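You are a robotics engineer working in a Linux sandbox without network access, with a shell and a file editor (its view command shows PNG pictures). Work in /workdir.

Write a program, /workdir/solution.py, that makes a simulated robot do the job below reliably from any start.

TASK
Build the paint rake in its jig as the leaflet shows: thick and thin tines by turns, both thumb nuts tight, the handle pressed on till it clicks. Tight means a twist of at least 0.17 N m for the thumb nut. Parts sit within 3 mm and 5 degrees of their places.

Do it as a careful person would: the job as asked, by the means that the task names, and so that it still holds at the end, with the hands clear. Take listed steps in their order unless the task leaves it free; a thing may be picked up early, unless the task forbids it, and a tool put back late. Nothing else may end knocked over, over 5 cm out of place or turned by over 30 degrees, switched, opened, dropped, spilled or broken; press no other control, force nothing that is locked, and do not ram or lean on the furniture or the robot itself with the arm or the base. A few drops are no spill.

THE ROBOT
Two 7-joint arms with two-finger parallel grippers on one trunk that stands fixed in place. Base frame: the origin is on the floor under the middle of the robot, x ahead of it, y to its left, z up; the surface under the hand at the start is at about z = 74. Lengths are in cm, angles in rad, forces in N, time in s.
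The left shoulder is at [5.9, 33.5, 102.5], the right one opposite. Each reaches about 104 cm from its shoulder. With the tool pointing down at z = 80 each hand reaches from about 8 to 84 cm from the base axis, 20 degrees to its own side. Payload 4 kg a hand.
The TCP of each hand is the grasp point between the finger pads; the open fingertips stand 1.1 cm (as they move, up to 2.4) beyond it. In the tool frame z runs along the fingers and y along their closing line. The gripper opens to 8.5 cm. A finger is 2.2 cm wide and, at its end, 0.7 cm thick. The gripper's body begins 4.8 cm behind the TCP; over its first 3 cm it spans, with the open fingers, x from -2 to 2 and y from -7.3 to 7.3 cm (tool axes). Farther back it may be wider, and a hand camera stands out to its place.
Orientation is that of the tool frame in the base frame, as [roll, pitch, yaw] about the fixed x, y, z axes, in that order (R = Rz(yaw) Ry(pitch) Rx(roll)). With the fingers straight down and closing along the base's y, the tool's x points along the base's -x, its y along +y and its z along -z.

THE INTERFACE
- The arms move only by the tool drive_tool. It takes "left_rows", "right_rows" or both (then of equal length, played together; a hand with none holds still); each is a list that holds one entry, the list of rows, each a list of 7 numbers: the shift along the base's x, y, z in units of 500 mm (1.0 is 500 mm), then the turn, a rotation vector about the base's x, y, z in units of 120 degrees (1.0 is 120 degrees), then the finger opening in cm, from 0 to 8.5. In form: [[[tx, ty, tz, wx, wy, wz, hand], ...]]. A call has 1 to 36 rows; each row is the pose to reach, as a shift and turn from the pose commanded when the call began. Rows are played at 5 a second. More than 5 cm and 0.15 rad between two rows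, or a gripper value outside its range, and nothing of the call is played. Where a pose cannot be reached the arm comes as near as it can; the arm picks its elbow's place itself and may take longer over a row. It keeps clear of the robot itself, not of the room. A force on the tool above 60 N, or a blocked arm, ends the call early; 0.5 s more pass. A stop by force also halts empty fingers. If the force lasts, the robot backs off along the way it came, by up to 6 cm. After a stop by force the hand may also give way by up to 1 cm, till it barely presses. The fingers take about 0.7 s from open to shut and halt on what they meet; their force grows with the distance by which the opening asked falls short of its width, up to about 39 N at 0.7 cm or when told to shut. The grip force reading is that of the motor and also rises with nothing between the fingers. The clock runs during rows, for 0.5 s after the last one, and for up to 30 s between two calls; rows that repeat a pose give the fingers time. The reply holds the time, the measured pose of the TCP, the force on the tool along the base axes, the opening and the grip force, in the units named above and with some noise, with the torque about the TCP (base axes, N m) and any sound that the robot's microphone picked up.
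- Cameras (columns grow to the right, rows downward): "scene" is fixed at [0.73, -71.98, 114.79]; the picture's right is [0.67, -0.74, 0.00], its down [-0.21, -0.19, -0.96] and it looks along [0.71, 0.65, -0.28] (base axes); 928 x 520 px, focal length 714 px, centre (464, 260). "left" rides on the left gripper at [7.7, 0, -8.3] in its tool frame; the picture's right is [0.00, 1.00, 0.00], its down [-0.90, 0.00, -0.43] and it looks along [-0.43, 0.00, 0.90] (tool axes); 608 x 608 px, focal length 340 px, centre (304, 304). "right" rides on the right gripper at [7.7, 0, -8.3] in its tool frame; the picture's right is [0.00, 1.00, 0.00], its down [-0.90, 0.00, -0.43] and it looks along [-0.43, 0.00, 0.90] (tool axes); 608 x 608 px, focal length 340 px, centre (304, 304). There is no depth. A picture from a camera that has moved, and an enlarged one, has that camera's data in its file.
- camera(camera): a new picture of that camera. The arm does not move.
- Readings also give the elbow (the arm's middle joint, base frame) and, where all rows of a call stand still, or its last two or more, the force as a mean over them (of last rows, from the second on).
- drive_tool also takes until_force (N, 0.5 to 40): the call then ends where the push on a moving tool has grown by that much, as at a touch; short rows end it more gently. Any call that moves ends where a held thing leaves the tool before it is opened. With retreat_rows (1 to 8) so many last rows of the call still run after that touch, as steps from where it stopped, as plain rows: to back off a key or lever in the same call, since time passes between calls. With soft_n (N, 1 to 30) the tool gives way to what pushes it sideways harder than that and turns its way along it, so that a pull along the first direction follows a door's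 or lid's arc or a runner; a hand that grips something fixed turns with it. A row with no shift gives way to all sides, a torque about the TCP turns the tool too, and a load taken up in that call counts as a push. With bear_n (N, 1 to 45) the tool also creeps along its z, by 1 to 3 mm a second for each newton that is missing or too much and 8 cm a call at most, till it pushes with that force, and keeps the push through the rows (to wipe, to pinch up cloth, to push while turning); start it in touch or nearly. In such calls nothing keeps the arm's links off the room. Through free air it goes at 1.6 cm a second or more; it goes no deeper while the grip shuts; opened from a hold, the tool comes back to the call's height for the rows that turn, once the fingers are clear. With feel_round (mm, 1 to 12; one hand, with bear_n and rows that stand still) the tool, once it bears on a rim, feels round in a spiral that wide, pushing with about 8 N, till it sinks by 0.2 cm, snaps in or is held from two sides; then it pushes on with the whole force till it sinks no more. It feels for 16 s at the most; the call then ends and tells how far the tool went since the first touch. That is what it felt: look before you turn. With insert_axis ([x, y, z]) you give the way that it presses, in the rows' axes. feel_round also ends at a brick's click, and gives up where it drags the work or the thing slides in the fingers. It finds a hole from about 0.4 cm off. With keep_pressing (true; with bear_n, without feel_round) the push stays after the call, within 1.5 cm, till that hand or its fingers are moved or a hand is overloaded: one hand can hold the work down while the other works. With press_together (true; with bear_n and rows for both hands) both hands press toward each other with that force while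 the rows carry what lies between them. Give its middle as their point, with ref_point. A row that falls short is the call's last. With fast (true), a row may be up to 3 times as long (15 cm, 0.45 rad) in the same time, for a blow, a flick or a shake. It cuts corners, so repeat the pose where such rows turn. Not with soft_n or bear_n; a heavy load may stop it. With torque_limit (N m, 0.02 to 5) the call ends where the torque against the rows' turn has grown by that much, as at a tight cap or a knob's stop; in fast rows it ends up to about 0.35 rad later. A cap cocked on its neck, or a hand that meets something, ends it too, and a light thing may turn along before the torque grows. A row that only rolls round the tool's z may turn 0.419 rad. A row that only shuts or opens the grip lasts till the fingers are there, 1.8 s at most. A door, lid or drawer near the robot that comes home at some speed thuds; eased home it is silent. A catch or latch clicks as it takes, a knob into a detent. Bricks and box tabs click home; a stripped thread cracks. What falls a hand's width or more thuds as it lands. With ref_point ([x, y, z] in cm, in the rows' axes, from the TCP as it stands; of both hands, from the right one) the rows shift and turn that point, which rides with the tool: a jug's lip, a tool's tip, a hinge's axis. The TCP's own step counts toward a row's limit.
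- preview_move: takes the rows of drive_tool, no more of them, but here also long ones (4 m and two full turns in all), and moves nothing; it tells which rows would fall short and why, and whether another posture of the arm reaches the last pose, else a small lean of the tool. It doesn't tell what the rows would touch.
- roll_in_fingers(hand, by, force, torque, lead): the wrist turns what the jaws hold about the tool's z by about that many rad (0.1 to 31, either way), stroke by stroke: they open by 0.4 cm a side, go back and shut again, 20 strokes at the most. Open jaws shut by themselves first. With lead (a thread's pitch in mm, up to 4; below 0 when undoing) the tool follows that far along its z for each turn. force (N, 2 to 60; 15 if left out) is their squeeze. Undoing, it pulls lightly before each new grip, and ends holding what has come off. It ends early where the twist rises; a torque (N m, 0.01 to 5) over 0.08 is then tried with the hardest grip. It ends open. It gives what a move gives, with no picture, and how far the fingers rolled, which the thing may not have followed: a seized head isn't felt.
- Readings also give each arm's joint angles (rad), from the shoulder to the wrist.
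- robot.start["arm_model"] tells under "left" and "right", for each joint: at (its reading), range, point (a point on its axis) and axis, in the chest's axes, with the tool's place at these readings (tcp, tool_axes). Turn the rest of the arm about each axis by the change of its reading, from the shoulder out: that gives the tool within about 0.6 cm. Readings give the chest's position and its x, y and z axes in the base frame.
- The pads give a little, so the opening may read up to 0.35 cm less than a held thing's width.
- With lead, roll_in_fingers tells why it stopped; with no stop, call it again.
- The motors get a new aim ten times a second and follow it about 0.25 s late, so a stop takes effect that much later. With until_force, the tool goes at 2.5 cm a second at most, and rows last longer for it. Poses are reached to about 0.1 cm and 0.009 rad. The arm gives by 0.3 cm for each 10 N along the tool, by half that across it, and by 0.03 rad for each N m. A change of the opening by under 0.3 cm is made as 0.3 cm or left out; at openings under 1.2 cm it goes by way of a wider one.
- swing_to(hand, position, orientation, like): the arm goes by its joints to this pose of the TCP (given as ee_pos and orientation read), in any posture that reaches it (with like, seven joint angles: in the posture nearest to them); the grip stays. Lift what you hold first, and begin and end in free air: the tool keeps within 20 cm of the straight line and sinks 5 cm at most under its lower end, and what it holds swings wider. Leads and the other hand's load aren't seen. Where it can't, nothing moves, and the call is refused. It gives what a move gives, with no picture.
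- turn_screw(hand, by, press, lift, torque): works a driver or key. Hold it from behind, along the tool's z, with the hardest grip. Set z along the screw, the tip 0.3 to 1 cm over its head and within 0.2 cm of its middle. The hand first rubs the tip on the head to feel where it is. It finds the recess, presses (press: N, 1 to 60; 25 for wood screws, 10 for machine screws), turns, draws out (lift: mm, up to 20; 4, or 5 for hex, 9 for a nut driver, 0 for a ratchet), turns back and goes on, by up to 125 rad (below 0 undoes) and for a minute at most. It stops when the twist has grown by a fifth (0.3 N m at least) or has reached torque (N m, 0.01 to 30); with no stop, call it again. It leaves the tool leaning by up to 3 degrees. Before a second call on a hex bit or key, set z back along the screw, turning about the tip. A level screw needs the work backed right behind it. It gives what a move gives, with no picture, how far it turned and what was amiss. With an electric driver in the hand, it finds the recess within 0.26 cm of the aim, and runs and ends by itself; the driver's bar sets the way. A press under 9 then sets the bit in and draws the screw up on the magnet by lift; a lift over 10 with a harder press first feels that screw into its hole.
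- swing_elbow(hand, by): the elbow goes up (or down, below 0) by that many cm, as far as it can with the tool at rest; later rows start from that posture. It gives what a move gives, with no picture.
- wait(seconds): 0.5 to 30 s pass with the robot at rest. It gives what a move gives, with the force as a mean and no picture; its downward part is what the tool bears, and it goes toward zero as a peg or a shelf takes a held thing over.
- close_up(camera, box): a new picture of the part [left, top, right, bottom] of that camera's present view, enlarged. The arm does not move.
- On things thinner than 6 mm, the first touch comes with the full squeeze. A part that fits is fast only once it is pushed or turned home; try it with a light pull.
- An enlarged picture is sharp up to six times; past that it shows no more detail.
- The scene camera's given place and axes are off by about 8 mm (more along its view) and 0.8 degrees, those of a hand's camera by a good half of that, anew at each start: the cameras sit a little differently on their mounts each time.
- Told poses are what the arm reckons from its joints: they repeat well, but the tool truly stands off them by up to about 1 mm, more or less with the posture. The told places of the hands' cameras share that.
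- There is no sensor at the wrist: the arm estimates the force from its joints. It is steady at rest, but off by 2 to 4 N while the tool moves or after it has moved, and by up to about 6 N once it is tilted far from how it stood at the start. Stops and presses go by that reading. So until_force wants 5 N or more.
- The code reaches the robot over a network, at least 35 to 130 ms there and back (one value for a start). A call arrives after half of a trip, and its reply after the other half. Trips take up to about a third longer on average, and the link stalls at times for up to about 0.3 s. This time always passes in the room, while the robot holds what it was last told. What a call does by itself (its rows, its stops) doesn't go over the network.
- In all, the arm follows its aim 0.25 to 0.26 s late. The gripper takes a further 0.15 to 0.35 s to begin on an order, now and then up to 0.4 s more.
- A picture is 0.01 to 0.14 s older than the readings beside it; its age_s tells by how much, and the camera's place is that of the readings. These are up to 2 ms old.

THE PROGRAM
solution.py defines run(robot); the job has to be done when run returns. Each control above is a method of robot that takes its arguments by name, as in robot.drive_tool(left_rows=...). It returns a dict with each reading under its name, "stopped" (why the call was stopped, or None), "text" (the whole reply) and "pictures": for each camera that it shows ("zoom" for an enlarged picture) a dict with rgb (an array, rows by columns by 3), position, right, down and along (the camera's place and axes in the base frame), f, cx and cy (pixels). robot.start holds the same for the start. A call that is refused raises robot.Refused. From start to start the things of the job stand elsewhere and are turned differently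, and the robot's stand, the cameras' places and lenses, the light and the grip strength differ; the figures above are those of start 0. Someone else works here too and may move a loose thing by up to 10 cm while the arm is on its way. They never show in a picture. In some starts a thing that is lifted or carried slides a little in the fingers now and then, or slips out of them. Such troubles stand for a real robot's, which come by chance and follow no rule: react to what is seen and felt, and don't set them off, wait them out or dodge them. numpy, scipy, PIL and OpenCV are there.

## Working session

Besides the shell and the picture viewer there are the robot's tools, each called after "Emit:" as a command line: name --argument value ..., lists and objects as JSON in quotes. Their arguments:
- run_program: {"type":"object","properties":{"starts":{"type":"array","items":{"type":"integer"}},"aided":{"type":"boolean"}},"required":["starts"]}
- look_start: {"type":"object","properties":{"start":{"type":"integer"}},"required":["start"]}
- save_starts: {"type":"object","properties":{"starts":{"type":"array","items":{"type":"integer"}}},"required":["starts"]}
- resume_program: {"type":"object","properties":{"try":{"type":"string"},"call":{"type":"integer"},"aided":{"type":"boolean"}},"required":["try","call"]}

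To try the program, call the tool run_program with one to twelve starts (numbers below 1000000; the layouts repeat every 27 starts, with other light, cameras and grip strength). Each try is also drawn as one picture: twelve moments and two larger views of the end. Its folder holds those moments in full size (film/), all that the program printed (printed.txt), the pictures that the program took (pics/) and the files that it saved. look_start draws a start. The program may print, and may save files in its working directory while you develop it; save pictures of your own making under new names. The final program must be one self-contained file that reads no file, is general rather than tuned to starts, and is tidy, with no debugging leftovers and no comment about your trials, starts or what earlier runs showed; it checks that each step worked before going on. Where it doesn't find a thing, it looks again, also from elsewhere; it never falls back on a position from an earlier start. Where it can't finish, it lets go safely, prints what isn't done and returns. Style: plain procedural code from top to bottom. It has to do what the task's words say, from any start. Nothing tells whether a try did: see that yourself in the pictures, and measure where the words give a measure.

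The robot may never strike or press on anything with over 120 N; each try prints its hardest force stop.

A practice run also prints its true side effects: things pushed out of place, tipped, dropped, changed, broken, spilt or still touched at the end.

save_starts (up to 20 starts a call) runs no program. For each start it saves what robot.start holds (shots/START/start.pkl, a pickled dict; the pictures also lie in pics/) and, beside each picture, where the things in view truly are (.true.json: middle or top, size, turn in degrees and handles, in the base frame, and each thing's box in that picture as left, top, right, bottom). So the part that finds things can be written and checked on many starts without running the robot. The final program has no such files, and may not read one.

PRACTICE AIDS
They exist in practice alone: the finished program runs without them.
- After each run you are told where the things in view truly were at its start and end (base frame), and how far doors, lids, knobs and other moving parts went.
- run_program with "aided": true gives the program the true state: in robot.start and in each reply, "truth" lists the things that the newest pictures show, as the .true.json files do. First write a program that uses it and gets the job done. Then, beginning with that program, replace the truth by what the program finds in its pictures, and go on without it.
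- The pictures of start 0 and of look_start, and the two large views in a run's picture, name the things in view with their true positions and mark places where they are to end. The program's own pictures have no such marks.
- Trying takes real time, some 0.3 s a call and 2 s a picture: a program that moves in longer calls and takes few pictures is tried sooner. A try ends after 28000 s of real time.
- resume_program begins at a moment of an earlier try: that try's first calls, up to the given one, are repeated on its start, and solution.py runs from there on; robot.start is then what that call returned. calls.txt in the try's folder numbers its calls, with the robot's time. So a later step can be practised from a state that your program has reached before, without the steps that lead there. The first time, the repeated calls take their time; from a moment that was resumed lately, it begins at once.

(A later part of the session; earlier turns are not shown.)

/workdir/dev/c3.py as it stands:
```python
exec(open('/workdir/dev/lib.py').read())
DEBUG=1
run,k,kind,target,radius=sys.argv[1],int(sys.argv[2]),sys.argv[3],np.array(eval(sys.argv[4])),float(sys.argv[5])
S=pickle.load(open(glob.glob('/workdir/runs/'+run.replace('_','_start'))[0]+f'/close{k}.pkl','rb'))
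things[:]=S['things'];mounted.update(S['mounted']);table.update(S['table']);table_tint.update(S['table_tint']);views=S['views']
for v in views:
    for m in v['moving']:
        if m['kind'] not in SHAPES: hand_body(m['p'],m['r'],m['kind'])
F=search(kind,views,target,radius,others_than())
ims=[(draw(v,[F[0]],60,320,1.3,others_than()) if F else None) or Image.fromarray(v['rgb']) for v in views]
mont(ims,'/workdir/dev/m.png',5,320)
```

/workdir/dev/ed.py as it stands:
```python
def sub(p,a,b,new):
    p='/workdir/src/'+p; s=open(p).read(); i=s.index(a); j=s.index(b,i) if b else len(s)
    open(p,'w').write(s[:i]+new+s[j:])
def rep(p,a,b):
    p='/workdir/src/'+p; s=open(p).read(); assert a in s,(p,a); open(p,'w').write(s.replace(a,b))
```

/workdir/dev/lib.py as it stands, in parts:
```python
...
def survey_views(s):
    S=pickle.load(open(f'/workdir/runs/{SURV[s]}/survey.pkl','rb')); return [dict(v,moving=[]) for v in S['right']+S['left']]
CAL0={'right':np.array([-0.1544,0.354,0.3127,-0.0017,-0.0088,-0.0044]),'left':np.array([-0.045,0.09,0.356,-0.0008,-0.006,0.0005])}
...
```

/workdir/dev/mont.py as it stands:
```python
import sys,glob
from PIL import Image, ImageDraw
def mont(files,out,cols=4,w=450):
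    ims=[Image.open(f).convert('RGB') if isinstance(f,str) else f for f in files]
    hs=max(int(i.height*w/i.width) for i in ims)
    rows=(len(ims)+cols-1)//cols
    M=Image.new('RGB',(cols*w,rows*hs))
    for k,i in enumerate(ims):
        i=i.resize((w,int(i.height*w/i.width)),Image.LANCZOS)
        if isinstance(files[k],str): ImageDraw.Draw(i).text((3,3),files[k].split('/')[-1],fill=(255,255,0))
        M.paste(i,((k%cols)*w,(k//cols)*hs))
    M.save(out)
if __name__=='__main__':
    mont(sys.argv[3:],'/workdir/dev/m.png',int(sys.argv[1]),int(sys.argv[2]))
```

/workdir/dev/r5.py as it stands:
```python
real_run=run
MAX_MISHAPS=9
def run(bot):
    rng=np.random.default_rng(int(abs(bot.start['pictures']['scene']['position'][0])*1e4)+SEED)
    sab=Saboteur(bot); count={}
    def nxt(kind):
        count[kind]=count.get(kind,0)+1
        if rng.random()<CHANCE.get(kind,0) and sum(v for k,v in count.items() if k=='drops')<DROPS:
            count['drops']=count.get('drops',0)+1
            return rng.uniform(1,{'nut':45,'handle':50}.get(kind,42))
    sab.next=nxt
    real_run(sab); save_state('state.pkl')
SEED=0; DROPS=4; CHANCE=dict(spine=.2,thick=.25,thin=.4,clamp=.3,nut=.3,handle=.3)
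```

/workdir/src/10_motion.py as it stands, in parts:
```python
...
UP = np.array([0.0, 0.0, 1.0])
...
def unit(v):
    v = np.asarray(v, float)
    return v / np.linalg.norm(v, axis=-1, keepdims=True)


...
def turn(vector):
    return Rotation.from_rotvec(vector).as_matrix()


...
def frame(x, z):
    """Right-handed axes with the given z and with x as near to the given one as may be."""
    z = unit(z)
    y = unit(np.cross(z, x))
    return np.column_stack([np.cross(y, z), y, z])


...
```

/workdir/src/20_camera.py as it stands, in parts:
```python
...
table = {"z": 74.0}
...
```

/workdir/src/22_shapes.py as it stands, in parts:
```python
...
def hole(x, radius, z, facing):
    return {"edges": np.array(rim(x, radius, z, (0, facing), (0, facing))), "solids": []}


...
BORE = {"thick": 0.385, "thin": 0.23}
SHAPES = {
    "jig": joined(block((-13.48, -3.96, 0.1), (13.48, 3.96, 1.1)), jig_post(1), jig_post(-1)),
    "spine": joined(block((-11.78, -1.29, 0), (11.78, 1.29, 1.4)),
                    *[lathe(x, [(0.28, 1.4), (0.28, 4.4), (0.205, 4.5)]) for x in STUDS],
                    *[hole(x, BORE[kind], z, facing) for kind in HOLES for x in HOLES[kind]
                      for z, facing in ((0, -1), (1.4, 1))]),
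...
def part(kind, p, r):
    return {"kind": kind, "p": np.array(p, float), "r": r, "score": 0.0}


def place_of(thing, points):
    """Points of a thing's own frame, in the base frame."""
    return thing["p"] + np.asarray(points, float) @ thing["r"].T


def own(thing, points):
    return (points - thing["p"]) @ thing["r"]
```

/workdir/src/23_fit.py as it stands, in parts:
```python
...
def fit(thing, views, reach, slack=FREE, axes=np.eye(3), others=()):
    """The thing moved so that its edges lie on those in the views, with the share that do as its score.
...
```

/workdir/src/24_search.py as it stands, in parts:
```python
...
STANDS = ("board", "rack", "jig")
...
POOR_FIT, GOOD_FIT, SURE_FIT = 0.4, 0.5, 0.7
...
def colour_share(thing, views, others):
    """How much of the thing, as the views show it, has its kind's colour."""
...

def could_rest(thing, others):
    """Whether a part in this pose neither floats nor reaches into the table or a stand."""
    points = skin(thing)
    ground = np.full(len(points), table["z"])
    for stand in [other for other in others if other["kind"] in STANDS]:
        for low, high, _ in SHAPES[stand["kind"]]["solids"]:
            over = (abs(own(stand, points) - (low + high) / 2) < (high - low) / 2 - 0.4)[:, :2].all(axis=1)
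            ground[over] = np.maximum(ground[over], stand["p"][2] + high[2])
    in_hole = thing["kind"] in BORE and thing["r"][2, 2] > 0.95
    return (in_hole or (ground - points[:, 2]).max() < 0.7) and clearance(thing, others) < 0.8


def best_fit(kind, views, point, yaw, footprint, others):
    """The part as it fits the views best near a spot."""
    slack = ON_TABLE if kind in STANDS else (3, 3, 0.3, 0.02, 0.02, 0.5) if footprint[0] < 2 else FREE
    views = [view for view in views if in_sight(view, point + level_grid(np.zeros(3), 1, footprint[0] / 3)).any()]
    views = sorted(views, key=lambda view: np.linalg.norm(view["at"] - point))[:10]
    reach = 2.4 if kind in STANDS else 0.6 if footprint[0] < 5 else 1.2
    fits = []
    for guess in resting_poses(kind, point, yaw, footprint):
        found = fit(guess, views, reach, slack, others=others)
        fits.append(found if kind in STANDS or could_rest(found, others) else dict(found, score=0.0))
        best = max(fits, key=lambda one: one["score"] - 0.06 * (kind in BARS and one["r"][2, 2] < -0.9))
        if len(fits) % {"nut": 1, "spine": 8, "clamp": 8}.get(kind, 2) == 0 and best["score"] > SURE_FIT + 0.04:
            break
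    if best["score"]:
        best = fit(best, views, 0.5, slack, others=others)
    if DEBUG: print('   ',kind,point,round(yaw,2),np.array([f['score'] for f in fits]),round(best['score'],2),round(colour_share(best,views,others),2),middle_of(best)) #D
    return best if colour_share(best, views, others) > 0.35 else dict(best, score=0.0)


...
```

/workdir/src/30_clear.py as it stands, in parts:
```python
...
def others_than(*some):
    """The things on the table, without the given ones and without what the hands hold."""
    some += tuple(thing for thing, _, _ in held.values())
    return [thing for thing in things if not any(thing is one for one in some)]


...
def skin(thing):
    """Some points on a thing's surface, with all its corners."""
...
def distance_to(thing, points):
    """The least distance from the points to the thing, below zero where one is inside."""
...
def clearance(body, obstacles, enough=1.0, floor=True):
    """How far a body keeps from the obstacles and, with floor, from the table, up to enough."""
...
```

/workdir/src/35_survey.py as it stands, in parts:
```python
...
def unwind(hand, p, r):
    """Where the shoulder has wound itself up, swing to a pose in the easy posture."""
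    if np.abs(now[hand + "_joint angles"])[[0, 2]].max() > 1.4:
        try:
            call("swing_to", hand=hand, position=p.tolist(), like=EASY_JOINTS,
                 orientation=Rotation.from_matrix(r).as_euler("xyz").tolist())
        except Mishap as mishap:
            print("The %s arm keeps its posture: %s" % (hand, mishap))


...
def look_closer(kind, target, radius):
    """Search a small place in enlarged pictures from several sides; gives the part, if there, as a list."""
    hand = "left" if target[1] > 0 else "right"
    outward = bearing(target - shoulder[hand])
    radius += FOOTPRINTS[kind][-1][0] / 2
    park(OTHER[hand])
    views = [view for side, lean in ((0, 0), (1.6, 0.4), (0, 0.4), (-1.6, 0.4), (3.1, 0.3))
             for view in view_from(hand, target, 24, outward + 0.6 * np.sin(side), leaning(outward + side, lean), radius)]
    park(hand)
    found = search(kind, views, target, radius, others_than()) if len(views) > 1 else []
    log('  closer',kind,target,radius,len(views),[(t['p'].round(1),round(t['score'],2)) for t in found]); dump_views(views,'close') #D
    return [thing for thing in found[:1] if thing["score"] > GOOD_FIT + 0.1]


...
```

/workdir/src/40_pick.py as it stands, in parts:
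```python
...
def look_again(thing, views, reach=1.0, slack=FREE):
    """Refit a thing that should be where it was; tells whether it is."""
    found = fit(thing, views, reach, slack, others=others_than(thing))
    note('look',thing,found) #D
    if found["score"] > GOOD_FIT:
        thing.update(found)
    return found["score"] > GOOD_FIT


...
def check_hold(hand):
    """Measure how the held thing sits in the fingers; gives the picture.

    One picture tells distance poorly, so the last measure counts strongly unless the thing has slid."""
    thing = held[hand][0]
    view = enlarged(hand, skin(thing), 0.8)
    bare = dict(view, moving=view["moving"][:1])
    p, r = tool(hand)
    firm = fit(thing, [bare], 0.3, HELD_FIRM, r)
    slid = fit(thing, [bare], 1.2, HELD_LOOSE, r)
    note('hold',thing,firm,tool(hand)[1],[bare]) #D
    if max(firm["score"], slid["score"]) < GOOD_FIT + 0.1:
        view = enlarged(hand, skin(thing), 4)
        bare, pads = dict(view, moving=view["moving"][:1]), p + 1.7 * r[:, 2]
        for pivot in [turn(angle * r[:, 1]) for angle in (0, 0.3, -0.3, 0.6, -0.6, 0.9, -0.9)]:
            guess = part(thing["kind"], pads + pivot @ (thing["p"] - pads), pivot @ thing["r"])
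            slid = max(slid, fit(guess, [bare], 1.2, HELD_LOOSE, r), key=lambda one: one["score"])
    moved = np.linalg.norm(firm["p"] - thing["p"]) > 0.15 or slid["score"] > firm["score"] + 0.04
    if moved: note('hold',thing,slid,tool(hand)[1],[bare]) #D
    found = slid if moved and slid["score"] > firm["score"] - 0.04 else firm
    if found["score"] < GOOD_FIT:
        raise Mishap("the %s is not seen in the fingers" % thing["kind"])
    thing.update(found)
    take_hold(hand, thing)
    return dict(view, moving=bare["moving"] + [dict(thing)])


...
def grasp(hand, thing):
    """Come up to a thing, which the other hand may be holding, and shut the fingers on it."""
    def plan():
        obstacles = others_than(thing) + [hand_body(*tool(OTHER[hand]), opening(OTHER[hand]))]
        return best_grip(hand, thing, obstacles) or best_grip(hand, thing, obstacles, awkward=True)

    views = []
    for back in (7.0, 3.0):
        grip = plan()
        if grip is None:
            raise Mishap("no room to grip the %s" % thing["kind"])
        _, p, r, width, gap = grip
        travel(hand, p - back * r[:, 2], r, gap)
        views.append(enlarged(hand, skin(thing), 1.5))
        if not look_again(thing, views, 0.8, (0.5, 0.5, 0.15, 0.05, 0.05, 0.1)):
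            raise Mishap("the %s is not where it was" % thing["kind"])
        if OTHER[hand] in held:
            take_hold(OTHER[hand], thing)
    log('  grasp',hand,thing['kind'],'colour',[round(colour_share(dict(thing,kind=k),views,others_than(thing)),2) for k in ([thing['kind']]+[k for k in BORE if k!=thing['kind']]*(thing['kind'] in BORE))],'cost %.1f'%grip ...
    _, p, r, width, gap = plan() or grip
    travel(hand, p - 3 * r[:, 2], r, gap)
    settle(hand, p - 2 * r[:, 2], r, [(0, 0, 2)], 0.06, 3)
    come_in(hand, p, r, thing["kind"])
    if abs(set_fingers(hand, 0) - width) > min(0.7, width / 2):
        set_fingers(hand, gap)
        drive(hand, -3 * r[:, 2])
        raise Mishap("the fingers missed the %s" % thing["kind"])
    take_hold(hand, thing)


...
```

View /workdir/dev/m.png

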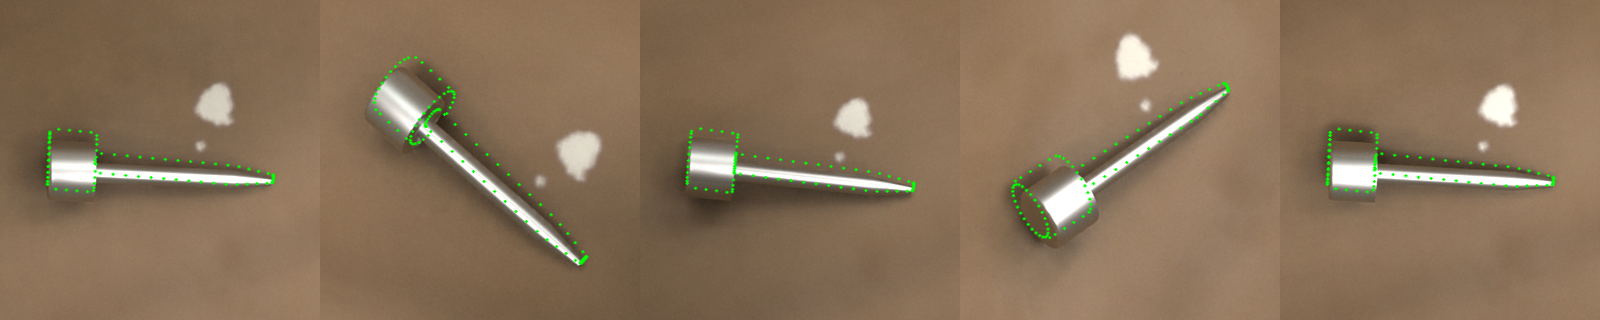

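```bash
cd /workdir; cat >> dev/c3.py <<'EOF'
if len(sys.argv)>6:
    t=F[0]; side=unit(np.cross(UP,t['r'][:,2]))
    for d in (-0.3,-0.2,-0.1,0,0.1,0.2,0.3):
        g=part(kind,t['p']+side*d,turn(UP*0)@t['r']); 
        g['r']=frame(UP,unit(t['p']+side*d-place_of(t,UP*-4)))
        print(d,[(round(f['score'],2),own(t,f['p']).round(2)) for f in (fit(g,views,r,others=others_than()) for r in (0.1,0.3))])
EOF
python3 dev/c3.py 028_43 5 thin "[63.43,10.03,74.38]" 5.3 x | tail -7; grep -h 'look thin' runs/028_start4[034]/log.txt | awk '$7<76.5 || $7 ~ /^7[45]/' | sed 's/.* s0/0/' | cut -d' ' -f1 | tr '\n' ' '
```

```text
-0.3 [(np.float64(0.45), array([ 0.08,  0.29, -0.01])), (np.float64(0.57), array([-0.04,  0.05,  0.  ]))]
-0.2 [(np.float64(0.53), array([0.07, 0.14, 0.  ])), (np.float64(0.58), array([0.  , 0.01, 0.  ]))]
-0.1 [(np.float64(0.56), array([0.01, 0.09, 0.  ])), (np.float64(0.61), array([ 0.11, -0.06,  0.  ]))]
0 [(np.float64(0.6), array([ 0., -0., -0.])), (np.float64(0.59), array([-0., -0., -0.]))]
0.1 [(np.float64(0.6), array([ 0.01, -0.1 , -0.  ])), (np.float64(0.6), array([ 0.09, -0.09, -0.  ]))]
0.2 [(np.float64(0.67), array([ 0.07, -0.22,  0.  ])), (np.float64(0.62), array([ 0.06, -0.2 , -0.  ]))]
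0.3 [(np.float64(0.66), array([ 0.07, -0.23,  0.  ])), (np.float64(0.61), array([ 0.06, -0.2 , -0.  ]))]
0.65 0.64 0.67 0.68 0.61 0.67 0.56 0.54 0.74 0.78 0.62 0.76 0.74 0.76 0.63 0.62 
```

```bash
cd /workdir; python3 - <<'EOF'
exec(open('/workdir/dev/ed.py').read())
p='24_search.py'
sub(p,'def could_rest(','def best_fit(','''def fits_well(thing, margin=0.0):
    """Whether a fit is to be believed. Bright steel mirrors what is round it, so its outline counts for less."""
    return thing["score"] > GOOD_FIT + margin - 0.09 * (thing["kind"] == "thin")


def could_rest(thing, others):
    """Whether a part in this pose neither floats nor reaches into the table or a stand, other than into a hole."""
    if thing["kind"] in BORE and thing["r"][2, 2] > 0.95:
        neck = place_of(thing, [(0, 0, -0.7)])
        return any(other["kind"] in ("rack", "spine") and distance_to(other, neck) < 0 and abs(own(other, neck)[0, 0]) < 8.5
                   for other in others)
    points = skin(thing)
    ground = np.full(len(points), table["z"])
    for stand in [other for other in others if other["kind"] in STANDS]:
        for low, high, _ in SHAPES[stand["kind"]]["solids"]:
            over = (abs(own(stand, points) - (low + high) / 2) < (high - low) / 2 - 0.4)[:, :2].all(axis=1)
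            ground[over] = np.maximum(ground[over], stand["p"][2] + high[2])
    return (ground - points[:, 2]).max() < 0.7 and clearance(thing, others) < 0.8


''')
rep('35_survey.py','if thing["score"] > GOOD_FIT + 0.1]','if fits_well(thing, 0.1)]')
rep('35_survey.py','''            if found["score"] < GOOD_FIT:
                continue''','''            if not fits_well(found):
                continue''')
rep('40_pick.py','''    if found["score"] > GOOD_FIT:
        thing.update(found)
    return found["score"] > GOOD_FIT''','''    if fits_well(found):
        thing.update(found)
    return fits_well(found)''')
rep('40_pick.py','if max(firm["score"], slid["score"]) < GOOD_FIT + 0.1:','if not fits_well(firm, 0.1) and not fits_well(slid, 0.1):')
rep('40_pick.py','if found["score"] < GOOD_FIT:','if not fits_well(found):')
rep('60_jig.py','if found["score"] < GOOD_FIT:','if not fits_well(found):')
rep('40_pick.py','''        if not look_again(thing, views, 0.8, (0.5, 0.5, 0.15, 0.05, 0.05, 0.1)):''','''        found = look_again(thing, views, 0.8, (0.5, 0.5, 0.15, 0.05, 0.05, 0.1))
        if not found or thing["kind"] in BORE and colour_share(thing, views, others_than(thing)) < 0.1:''')
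EOF
sed -i 's/^SEED=.*/SEED=0; DROPS=5; CHANCE=dict(spine=.5,thick=0,thin=0,clamp=.6,nut=.4,handle=.6)/' dev/r5.py; dev/build.sh dev/r5.py; python3 dev/d4.py 017_27,024_38
```

```text
017_27 time 12
   spin 0.87 thic 0.89 thin 0.76 thic 0.86 thin 0.80 thic 0.87 thin 0.82 thic 0.87 clam 0.84 nut 0.85 nut 0.77 hand 0.81 ['leaflet', 'board', 'rack', 'jig']
024_38 time 11
   spin 0.84 thic 0.85 thin 0.82 thic 0.85 thin 0.72 thic 0.86 thin 0.84 thic 0.86 clam 0.82 nut 0.79 nut 0.80 hand 0.79 ['leaflet', 'board', 'rack', 'jig']
```

Emit:
run_program --starts '[45,46,47,48]'

```text
start 45: the program ran to its end; ended at 1576 s after 907 calls; force stops 0; side effects: none; picture: runs/029_start45/film.png
truly, at the start (base frame, cm): rake jig middle [60.4, 0.2, 77.3], turned -57.0 degrees; rake spine middle [54.0, -31.0, 77.1], turned -90.0 degrees; thick tine middle [57.5, 21.4, 77.6], turned -90.0 degrees; thin tine middle [62.5, 34.6, 77.6], turned -90.0 degrees; thick tine middle [57.5, 34.6, 77.6], turned -90.0 degrees; thin tine middle [62.5, 25.8, 77.6], turned -90.0 degrees; thick tine middle [62.5, 30.2, 77.6], turned -90.0 degrees; thin tine middle [57.5, 25.8, 77.6], turned -90.0 degrees; thick tine middle [57.5, 30.2, 77.6], turned -90.0 degrees; clamp bar middle [59.8, -31.0, 76.1], turned -90.0 degrees; thumb nut middle [65.6, -18.1, 75.5], turned -127.0 degrees; thumb nut middle [69.9, -28.4, 75.5], turned 167.0 degrees; rake handle middle [64.7, -35.2, 76.2], turned -46.0 degrees; parts board middle [60.5, 28.0, 76.5], turned -90.0 degrees; parts board middle [61.5, -31.0, 74.4], turned -90.0 degrees; paint-stained t-shirt middle [66.0, 53.5, 79.4], its own corners (two of the hem, then the upper outer ends) [[68.1, 62.9, 74.2], [67.7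, 59.2, 74.1], [58.2, 63.3, 76.1], [64.4, 63.0, 74.2]], the middle of its top edge [66.2, 48.6, 83.9], 12% lying open
truly, at the end (base frame, cm): rake jig middle [55.2, -3.3, 77.3], turned -56.0 degrees; rake spine middle [55.1, -3.3, 82.0], turned 124.0 degrees; thick tine middle [59.2, -9.2, 79.7], turned -79.0 degrees; thin tine middle [52.4, 0.7, 79.7], turned -96.0 degrees; thick tine middle [51.2, 2.7, 79.7], turned -100.0 degrees; thin tine middle [57.8, -7.3, 79.7], turned -100.0 degrees; thick tine middle [53.8, -1.3, 79.7], turned -101.0 degrees; thin tine middle [55.1, -3.3, 79.7], turned -99.0 degrees; thick tine middle [56.5, -5.3, 79.7], turned -100.0 degrees; clamp bar middle [55.1, -3.3, 83.4], turned 124.0 degrees; thumb nut middle [49.4, 5.2, 83.8], turned 103.0 degrees; thumb nut middle [60.9, -11.7, 83.8], turned 124.0 degrees; rake handle middle [55.1, -3.3, 87.1], turned -110.0 degrees; parts board middle [60.4, 28.0, 76.5], turned -90.0 degrees; parts board middle [61.5, -31.0, 74.4], turned -90.0 degrees; paint-stained t-shirt middle [66.0, 53.5, 79.4], its own corners (two of the hem, then the upper outer ends) [[68.1, 62.9, 74.2], [67.7, 59.2, 74.1], [58.2, 63.3, 76.1], [64.4, 63.0, 74.2]], the middle of its top edge [66.2, 48.6, 83.9], 12% lying open
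drop clamp [ 60. -31.  92.]
t390 ('clamp', 0) the clamp slipped out of the fingers
drop clamp [ 60. -31.  95.]
t472 ('clamp', 0) the clamp slipped out of the fingers
drop nut [ 66. -18.  90.]
t761 (10.2,) the nut slipped out of the fingers
t1273 () no free way to slide the jig
t1335 () no free way to slide the jig
t1396 () no free way to slide the jig
t1456 () no free way to slide the jig
t1516 () no free way to slide the jig
t1576 () no free way to slide the jig
Stopped: dev stop. Not done: slide the jig back to its place; look the rake over.

start 46: the program ran to its end; ended at 1513 s after 884 calls; force stops 0; side effects: none; picture: runs/029_start46/film.png
truly, at the start (base frame, cm): rake jig middle [65.5, 12.6, 77.3], turned -3.0 degrees; rake spine middle [61.1, -16.1, 77.1], turned -91.0 degrees; thick tine middle [62.5, 31.4, 77.6], turned -90.0 degrees; thin tine middle [67.5, 44.6, 77.6], turned -90.0 degrees; thick tine middle [62.5, 44.6, 77.6], turned -90.0 degrees; thin tine middle [67.5, 35.8, 77.6], turned -90.0 degrees; thick tine middle [67.5, 40.2, 77.6], turned -90.0 degrees; thin tine middle [62.5, 35.8, 77.6], turned -90.0 degrees; thick tine middle [62.5, 40.2, 77.6], turned -90.0 degrees; clamp bar middle [66.9, -16.2, 76.1], turned -91.0 degrees; thumb nut middle [75.9, -8.2, 75.5], turned -178.0 degrees; thumb nut middle [71.7, -17.1, 75.5], turned -129.0 degrees; rake handle middle [72.0, -23.5, 76.2], turned 85.0 degrees; parts board middle [65.5, 38.0, 76.5], turned -90.0 degrees; parts board middle [68.6, -16.3, 74.4], turned -91.0 degrees
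truly, at the end (base frame, cm): rake jig middle [64.8, 12.6, 77.3], turned -3.0 degrees; rake spine middle [64.8, 12.6, 82.0], turned 177.0 degrees; thick tine middle [72.0, 12.3, 79.7], turned -53.0 degrees; thin tine middle [60.0, 12.9, 79.7], turned -49.0 degrees; thick tine middle [62.4, 12.8, 79.7], turned -87.0 degrees; thin tine middle [64.8, 12.7, 79.7], turned -47.0 degrees; thick tine middle [67.2, 12.5, 79.7], turned -50.0 degrees; thin tine middle [69.6, 12.3, 79.7], turned -49.0 degrees; thick tine middle [57.6, 13.0, 79.7], turned -99.0 degrees; clamp bar middle [64.8, 12.6, 83.4], turned 177.0 degrees; thumb nut middle [54.6, 13.1, 83.8], turned 29.0 degrees; thumb nut middle [75.0, 12.1, 83.8], turned 173.0 degrees; rake handle middle [64.8, 12.6, 87.1], turned -33.0 degrees; parts board middle [65.5, 38.0, 76.5], turned -90.0 degrees; paint-stained t-shirt middle [71.0, 63.5, 79.4], its own corners (two of the hem, then the upper outer ends) [[73.1, 72.8, 74.2], [72.8, 69.2, 74.1], [63.2, 73.3, 76.1], [69.4, 73.0, 74.2]], the middle of its top edge [71.2, 58.6, 83.9], 12% lying open; parts board middle [68.6, -16.3, 74.4], turned -91.0 degrees
t240 ('thick', 2.4) the thick slipped out of the fingers
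drop nut [59.  9. 90.]
t531 (-10.2,) the nut slipped out of the fingers
drop handle [56. -8. 85.]
t1182 () the handle slipped out of the fingers
drop handle [42. 10. 94.]
t1291 () the handle slipped out of the fingers
The rake is built.

start 47: the program ran to its end; ended at 1913 s after 1066 calls; force stops 0; side effects: none; picture: runs/029_start47/film.png
truly, at the start (base frame, cm): rake jig middle [64.0, -8.1, 77.3], turned 14.0 degrees; rake spine middle [58.0, -42.0, 77.1], turned -61.0 degrees; thick tine middle [62.5, 16.4, 77.6], turned -90.0 degrees; thin tine middle [67.5, 29.6, 77.6], turned -90.0 degrees; thick tine middle [62.5, 29.6, 77.6], turned -90.0 degrees; thin tine middle [67.5, 20.8, 77.6], turned -90.0 degrees; thick tine middle [67.5, 25.2, 77.6], turned -90.0 degrees; thin tine middle [62.5, 20.8, 77.6], turned -90.0 degrees; thick tine middle [62.5, 25.2, 77.6], turned -90.0 degrees; clamp bar middle [64.8, -38.3, 76.1], turned -79.0 degrees; thumb nut middle [74.7, -29.9, 75.5], turned 58.0 degrees; thumb nut middle [75.6, -35.4, 75.5], turned 94.0 degrees; rake handle middle [76.1, -42.3, 76.3], turned 135.0 degrees; parts board middle [65.5, 23.0, 76.5], turned -90.0 degrees; parts board middle [66.4, -38.0, 74.4], turned -79.0 degrees
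truly, at the end (base frame, cm): rake jig middle [52.3, -11.0, 77.3], turned 13.0 degrees; rake spine middle [52.3, -10.9, 82.0], turned 13.0 degrees; thick tine middle [45.3, -12.6, 79.7], turned -28.0 degrees; thin tine middle [56.9, -9.8, 79.7], turned -31.0 degrees; thick tine middle [59.3, -9.2, 79.7], turned -30.0 degrees; thin tine middle [52.3, -10.9, 79.7], turned -32.0 degrees; thick tine middle [54.6, -10.3, 79.7], turned -26.0 degrees; thin tine middle [47.6, -12.1, 79.7], turned -33.0 degrees; thick tine middle [50.0, -11.5, 79.7], turned -32.0 degrees; clamp bar middle [52.3, -10.8, 83.4], turned -166.0 degrees; thumb nut middle [62.2, -8.5, 83.8], turned -33.0 degrees; thumb nut middle [42.4, -13.3, 83.8], turned 41.0 degrees; rake handle middle [102.5, -22.6, 75.4], turned -138.0 degrees; parts board middle [66.4, -38.0, 74.4], turned -79.0 degrees; paint-stained t-shirt middle [71.0, 48.5, 79.4], its own corners (two of the hem, then the upper outer ends) [[73.1, 57.8, 74.2], [72.7, 54.2, 74.1], [63.2, 58.3, 76.1], [69.4, 58.0, 74.2]], the middle of its top edge [71.2, 43.6, 83.9], 12% lying open; parts board middle [65.5, 23.1, 76.5], turned -90.0 degrees
drop clamp [ 56. -25.  89.]
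t391 ('clamp', 0) the clamp slipped out of the fingers
drop clamp [ 53. -20.  90.]
t500 ('clamp', 0) the clamp slipped out of the fingers
t604 ('clamp', 0) the fingers missed the clamp
drop nut [ 57. -23.  85.]
t814 (-10.2,) the nut slipped out of the fingers
drop nut [ 44. -18.  89.]
t923 (-10.2,) the nut slipped out of the fingers
t1633 () the handle is not found where a hand can grip it
t1733 () the handle is not found where a hand can grip it
t1822 () the handle is not found where a hand can grip it
t1913 () the handle is not found where a hand can grip it
Stopped: dev stop. Not done: press the handle on; slide the jig back to its place; look the rake over.

start 48: the program ran to its end; ended at 1517 s after 883 calls; force stops 0; side effects: none; picture: runs/029_start48/film.png
truly, at the start (base frame, cm): rake jig middle [59.8, 3.2, 77.3], turned -167.0 degrees; rake spine middle [58.3, -17.7, 77.1], turned -80.0 degrees; thick tine middle [62.5, 31.4, 77.6], turned -90.0 degrees; thin tine middle [67.5, 44.6, 77.6], turned -90.0 degrees; thick tine middle [62.5, 44.6, 77.6], turned -90.0 degrees; thin tine middle [67.5, 35.8, 77.6], turned -90.0 degrees; thick tine middle [67.5, 40.2, 77.6], turned -90.0 degrees; thin tine middle [62.5, 35.8, 77.6], turned -90.0 degrees; thick tine middle [62.5, 40.2, 77.6], turned -90.0 degrees; clamp bar middle [65.4, -21.2, 76.1], turned -91.0 degrees; thumb nut middle [74.8, -10.7, 75.5], turned 86.0 degrees; thumb nut middle [77.7, -21.1, 75.2], turned -60.0 degrees; rake handle middle [70.9, -27.0, 76.3], turned -144.0 degrees; parts board middle [65.5, 38.0, 76.5], turned -90.0 degrees; parts board middle [67.1, -21.2, 74.4], turned -91.0 degrees
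truly, at the end (base frame, cm): rake jig middle [58.8, 3.1, 77.3], turned -167.0 degrees; rake spine middle [58.7, 3.1, 82.0], turned -167.0 degrees; thick tine middle [51.8, 1.4, 79.7], turned -32.0 degrees; thick tine middle [65.8, 4.7, 79.7], turned -32.0 degrees; thin tine middle [54.1, 2.0, 79.7], turned -34.0 degrees; thick tine middle [61.1, 3.7, 79.7], turned -30.0 degrees; thin tine middle [58.8, 3.2, 79.7], turned -29.0 degrees; thick tine middle [56.4, 2.6, 79.7], turned -32.0 degrees; clamp bar middle [58.7, 3.0, 83.4], turned -167.0 degrees; thumb nut middle [48.8, 0.8, 83.8], turned -139.0 degrees; thumb nut middle [68.7, 5.4, 83.8], turned 159.0 degrees; rake handle middle [58.7, 3.0, 87.1], turned -46.0 degrees; parts board middle [65.6, 38.0, 76.5], turned -90.0 degrees; parts board middle [67.1, -21.2, 74.4], turned -91.0 degrees; paint-stained t-shirt middle [71.0, 63.5, 79.4], its own corners (two of the hem, then the upper outer ends) [[73.1, 72.8, 74.2], [72.8, 69.2, 74.1], [63.2, 73.3, 76.1], [69.4, 73.0, 74.2]], the middle of its top edge [71.2, 58.6, 83.9], 12% lying open
drop spine [ 54. -11.  85.]
t143 ('spine', 0) the spine slipped out of the fingers
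drop spine [51.  4. 86.]
t254 ('spine', 0) the spine slipped out of the fingers
drop nut [ 44. -16.  80.]
t618 (-10.2,) the nut slipped out of the fingers
drop nut [40. -9. 88.]
t716 (-10.2,) the nut slipped out of the fingers
drop nut [ 58. -18.  83.]
t951 (10.2,) the nut slipped out of the fingers
The rake is built.
```

```bash
cd /workdir; grep -n 'stock handle\|MISHAP\|grasp.*\(nut\|clamp\|handle\)\|closer handle\|stock nut\|stock clamp' runs/029_start47/log.txt | sed 's/np.float..//g' | cut -c1-150 | head -50; echo; grep 'push\|jig jig' runs/029_start45/log.txt | cut -c1-150; tail -22 runs/029_start45/log.txt | grep 'stock \(jig\|board\|rack\|leaf\)'
```

```text
15:  stock clamp [ 64.8  -38.27  74.86] [0.01 0.   1.  ] yaw101 s0.82
17:  stock handle [ 78.88 -45.08  76.27] [-0.71  0.7   0.01] yaw42 s0.84
18:  stock nut [ 75.65 -35.39  74.88] [-0.03  0.01  1.  ] yaw-10 s0.83
19:  stock nut [ 74.82 -29.83  74.84] [-0.04 -0.01  1.  ] yaw19 s0.77
154:  grasp right clamp colour [(0.89)] cost 0.5 z [-0.01 -0.   -1.  ] tips [0.02 0.01 0.13] gap 4.2
159:MISHAP t391 the clamp slipped out of the fingers
160:  closer handle [ 76.1  -42.34  75.99] 13.2 5 []
173:  stock clamp [ 59.34 -29.62  74.8 ] [-0.01  0.    1.  ] yaw75 s0.78
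174:  stock nut [ 74.81 -29.83  74.86] [-0.01  0.01  1.  ] yaw-8 s0.78
175:  stock nut [ 75.68 -35.36  74.85] [-0.05 -0.01  1.  ] yaw0 s0.76
178:  grasp right clamp colour [(0.89)] cost 0.3 z [ 0.01 -0.   -1.  ] tips [ 0.01 -0.01  0.19] gap 4.2
183:MISHAP t500 the clamp slipped out of the fingers
184:  closer handle [ 76.1  -42.34  75.99] 13.2 5 []
197:  stock clamp [ 54.02 -23.39  75.56] [-0.6   0.53 -0.6 ] yaw49 s0.81
198:  stock nut [ 74.7  -29.76  74.92] [ 0.04 -0.01  1.  ] yaw0 s0.74
199:  stock nut [ 75.8  -35.36  74.72] [-0.06 -0.02  1.  ] yaw-4 s0.74
202:  grasp right clamp colour [(0.94)] cost 6.6 z [ 0.13 -0.07 -0.99] tips [4.04 0.69 0.88] gap 3.7
204:MISHAP t604 the fingers missed the clamp
207:  closer handle [ 76.1  -42.34  75.99] 13.2 5 []
220:  stock nut [ 74.83 -29.87  74.82] [0.   0.02 1.  ] yaw-4 s0.82
221:  stock nut [ 75.68 -35.41  74.85] [-0.02  0.03  1.  ] yaw8 s0.79
222:  stock clamp [ 54.13 -23.51  75.25] [-0.76  0.66  0.  ] yaw49 s0.73
225:  grasp right clamp colour [(0.91)] cost 3.2 z [-0.01  0.   -1.  ] tips [4.  0.8 0.5] gap 2.6
231:  grasp left clamp colour [(0.78)] cost 3.2 z [ 0.15 -0.71 -0.69] tips [-2.   -0.01  0.18] gap 4.2
244:  grasp right nut colour [(0.63)] cost 0.2 z [-0. -0. -1.] tips [-0.   -0.    0.25] gap 4.1
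249:MISHAP t814 the nut slipped out of the fingers
250:  closer handle [ 76.1  -42.34  75.99] 13.2 5 []
263:  stock clamp [ 52.36 -10.96  82.21] [-0.   -0.01  1.  ] yaw14 s0.82
264:  stock nut [ 64.77 -25.76  74.79] [-0.01  0.01  1.  ] yaw16 s0.82
265:  stock nut [ 75.79 -35.42  74.75] [-0.06  0.01  1.  ] yaw7 s0.73
268:  grasp right nut colour [(0.35)] cost 0.2 z [-0. -0. -1.] tips [0.01 0.04 0.16] gap 4.1
274:MISHAP t923 the nut slipped out of the fingers
277:  closer handle [ 76.1  -42.34  75.99] 13.2 5 []
290:  stock clamp [ 52.39 -10.97  82.23] [ 0.   -0.01  1.  ] yaw14 s0.82
291:  stock nut [ 75.84 -35.41  74.67] [-0.05  0.02  1.  ] yaw-2 s0.75
292:  stock nut [ 44.55 -22.36  75.16] [ 0.45 -0.89  0.  ] yaw27 s0.81
295:  grasp right nut colour [(0.41)] cost 0.2 z [-0. -0. -1.] tips [-0.02  0.01  0.04] gap 4.1
313:  grasp right nut colour [(0.92)] cost 3.9 z [-0. -0. -1.] tips [ 0.29 -0.27  0.63] gap 4.1
319:  grasp right nut colour [(0.88)] cost 0.1 z [-0. -0. -1.] tips [0.01 0.   0.28] gap 4.1
378:MISHAP t1633 the handle is not found where a hand can grip it
379:  closer handle [ 76.1  -42.34  75.99] 13.2 5 []
392:  stock clamp [ 52.34 -10.96  82.21] [ 0.   -0.01  1.  ] yaw14 s0.82
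393:  stock nut [ 42.34 -13.25  83.1 ] [0.01 0.   1.  ] yaw13 s0.82
394:  stock nut [62.15 -8.5  83.08] [ 0.01 -0.    1.  ] yaw13 s0.85
395:MISHAP t1733 the handle is not found where a hand can grip it
396:  closer handle [ 76.1  -42.34  75.99] 13.2 5 []
409:  stock clamp [ 52.35 -10.95  82.19] [-0.   -0.01  1.  ] yaw14 s0.82
410:  stock nut [ 42.35 -13.24  83.07] [0.01 0.   1.  ] yaw13 s0.82
411:  stock nut [62.16 -8.49 83.06] [ 0.01 -0.    1.  ] yaw13 s0.85
412:MISHAP t1822 the handle is not found where a hand can grip it

t90 jig jig p [60.4   0.2  74.02] d [-0.01  0.02  0.02] rot [-0.12  0.11  0.19] s0.86 n411 #0
push left [-5.03 -3.28  0.  ] [65.17  3.31 75.4 ] [-0.03 -0.02 -1.  ] 8.5
t124 jig jig p [55.23 -3.29 74.02] d [ 0.01 -0.11 -0.  ] rot [-0.08  0.02  1.01] s0.87 n423 #1
  stock leaflet [75.26 -4.88 74.06] [0.29 0.03 0.96] yaw-85 s0.00
  stock board [ 61.47 -31.08  73.92] [ 0. -0.  1.] yaw90 s0.78
  stock rack [60.47 28.01 73.91] [0. 0. 1.] yaw90 s0.78
  stock jig [55.21 -3.31 74.02] [-0. -0.  1.] yaw124 s0.80
```

```bash
cd /workdir; ls runs/029_start47/film; sed -n 150,159p runs/029_start47/log.txt | cut -c1-200; cat > dev/p1.py <<'EOF'
exec(open('/workdir/dev/lib.py').read())
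run=glob.glob('/workdir/runs/'+sys.argv[1].replace('_','_start'))[0]; c=np.array(eval(sys.argv[2])); half=float(sys.argv[3]); lo,hi=map(int,sys.argv[4:6])
ims=[]
from PIL import ImageDraw
for f in sorted(glob.glob(run+'/pics/*.json')):
    if 'true' in f: continue
    k=int(f.split('/')[-1].split('_')[0])
    if not lo<=k<=hi: continue
    J=json.load(open(f)); ax=np.column_stack([J['right'],J['down'],J['along']]); q=(c-J['position'])@ax
    im=np.array(Image.open(f[:-5]+'.png').convert('RGB')); fl=J.get('f',J.get('focal')); 
    if q[2]<3: continue
    uv=q[:2]/q[2]*fl+[J['cx'],J['cy']]
    if not (10<uv[0]<im.shape[1]-10 and 10<uv[1]<im.shape[0]-10): continue
    h=half*fl/q[2]; s=100/h
    I=Image.fromarray(cv2.warpAffine(im,np.array([[s,0,100-s*uv[0]],[0,s,100-s*uv[1]]]),(200,200),flags=cv2.INTER_CUBIC)); ImageDraw.Draw(I).text((2,2),str(k),fill=(255,255,0)); ims.append(I)
n=int(sys.argv[6]) if len(sys.argv)>6 else 8
ims=[ims[i] for i in sorted(set(np.linspace(0,len(ims)-1,n).astype(int)))]
mont(ims,'/workdir/dev/m.png',min(8,len(ims)),200)
EOF
ls runs/029_start47/pics | head -4; grep -n 'camera\|close_up' runs/029_start47/calls.txt | awk 'NR%12==0' | head -12 | cut -c1-100;  python3 dev/p1.py 029_47 "[76,-42,76]" 12 0 200 16
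```

```text
00_0s.png
01_55s.png
02_107s.png
03_169s.png
04_262s.png
05_410s.png
06_583s.png
07_813s.png
08_1012s.png
09_1321s.png
10_1576s.png
11_1913s.png
t372 look thin p [57.09 -9.79 81.19] d [ 0.    0.04 -0.11] rot [ 0.55 -0.06 -0.  ] s0.77 n93 #61
===== lay the clamp bar on ('clamp', 0)
t380 look clamp p [ 64.73 -38.16  74.82] d [-0.08  0.1  -0.04] rot [0.02 0.03 0.09] s0.85 n154 #62
t381 look clamp p [ 64.74 -38.18  74.87] d [ 0.02 -0.02  0.05] rot [ 0.08 -0.16 -0.05] s0.83 n301 #63
  grasp right clamp colour [np.float32(0.89)] cost 0.5 z [-0.01 -0.   -1.  ] tips [0.02 0.01 0.13] gap 4.2
  call drive_tool {'until_force': 10} t 385.1 right [ 64.76 -38.18  77.35] F [0.6 1.2 2.1] op 4.25  []
t389 hold clamp p [ 64.75 -38.13  77.97] d [-0.08 -0.   -0.02] rot [-0.04  0.17  0.11] s0.82 n93 #64
SABOTAGE clamp [ 56.33 -25.4   88.59]
  call drive_tool {} t 391.3 right [ 56.33 -25.4   88.59] F [ 2.3 -0.7  1.4] op 3.78 the held thing left the tool []
MISHAP t391 the clamp slipped out of the fingers
000_left.json
000_left.png
000_right.json
000_right.png
28:28 47.4 s camera
70:70 135.1 s camera
124:124 190.5 s close_up
170:170 238.9 s close_up
210:210 283.5 s close_up
264:264 341.4 s close_up
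315:315 397.4 s camera
340:340 432.9 s camera
368:368 487.3 s camera
406:406 535.0 s camera
431:431 585.2 s close_up
470:470 638.3 s camera
```

View /workdir/dev/m.png

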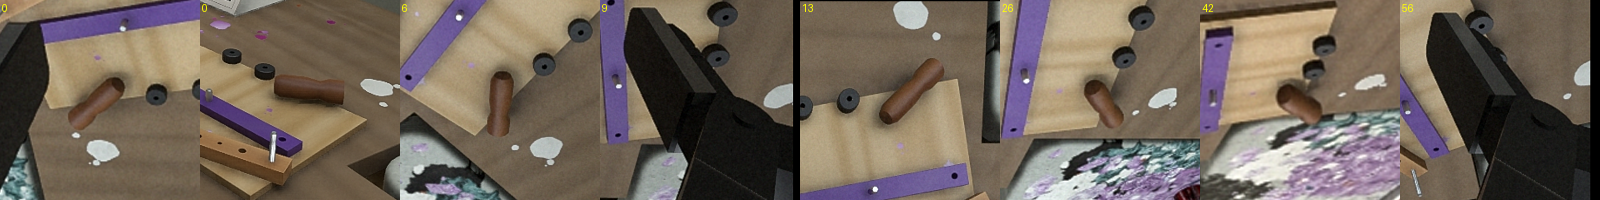

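```bash
cd /workdir; python3 dev/p1.py 029_47 "[78,-41,76]" 14 57 330 16; python3 - <<'EOF'
import json
for s in range(27):
    T=json.load(open(f'/workdir/shots/{s}/pics/000_scene.true.json'))['things']
    h=[t for t in T if t['name']=='rake handle']; b=[t for t in T if t['name']=='parts board' and t['size'][2]<2]
    if h and b:
        import numpy as np
        a=np.radians(b[0]['yaw']); d=np.array(h[0]['centre'][:2])-b[0]['centre'][:2]; u=d@[np.cos(a),np.sin(a)]; v=d@[-np.sin(a),np.cos(a)]
        print(s,'z',h[0]['centre'][2],'tilt',h[0]['tilt'],'edge %.1f'%min(13-abs(u),10-abs(v)),end=' | ')
EOF
```

```text
0 z 76.3 tilt 91 edge 3.8 | 1 z 76.3 tilt 91 edge 1.5 | 2 z 76.3 tilt 91 edge 1.7 | 3 z 75.4 tilt 91 edge -4.6 | 4 z 76.3 tilt 91 edge 5.5 | 5 z 76.1 tilt 78 edge -0.0 | 6 z 75.9 tilt 100 edge -0.8 | 7 z 76.2 tilt 78 edge -0.3 | 8 z 76.3 tilt 91 edge 4.9 | 9 z 75.4 tilt 91 edge -6.0 | 10 z 76.2 tilt 89 edge 1.7 | 11 z 76.3 tilt 91 edge 5.8 | 12 z 76.3 tilt 91 edge 3.2 | 13 z 75.4 tilt 91 edge -4.8 | 14 z 76.3 tilt 91 edge 4.1 | 15 z 76.1 tilt 79 edge -0.7 | 16 z 76.3 tilt 91 edge 4.5 | 17 z 75.4 tilt 91 edge -10.5 | 18 z 76.2 tilt 91 edge 6.8 | 19 z 76.2 tilt 91 edge 5.9 | 20 z 76.3 tilt 91 edge 1.3 | 21 z 76.3 tilt 91 edge 6.1 | 23 z 76.3 tilt 91 edge 4.1 | 24 z 76.2 tilt 78 edge -0.2 | 25 z 76.3 tilt 91 edge 4.8 | 26 z 76.3 tilt 91 edge 3.4 | Traceback (most recent call last):
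  File "/workdir/dev/p1.py", line 17, in <module>
    ims=[ims[i] for i in sorted(set(np.linspace(0,len(ims)-1,n).astype(int)))]
         ~~~^^^
IndexError: list index out of range
```

View /workdir/dev/m.png

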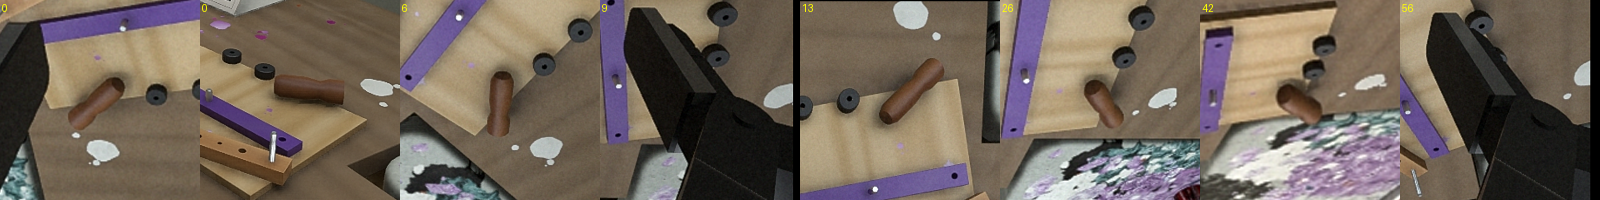

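```bash
cd /workdir; python3 - <<'EOF'
exec(open('/workdir/dev/lib.py').read())
ims=[Image.open(f'runs/029_start47/film/{n}.png').convert('RGB') for n in ('03_169s','04_262s','05_410s')]
N=pickle.load(open('runs/029_start47/n062.pkl','rb')); ims.append(Image.fromarray(N['views'][0]['rgb']))
mont(ims,'/workdir/dev/m.png',4,420)
EOF
```

```text
(no output)
```

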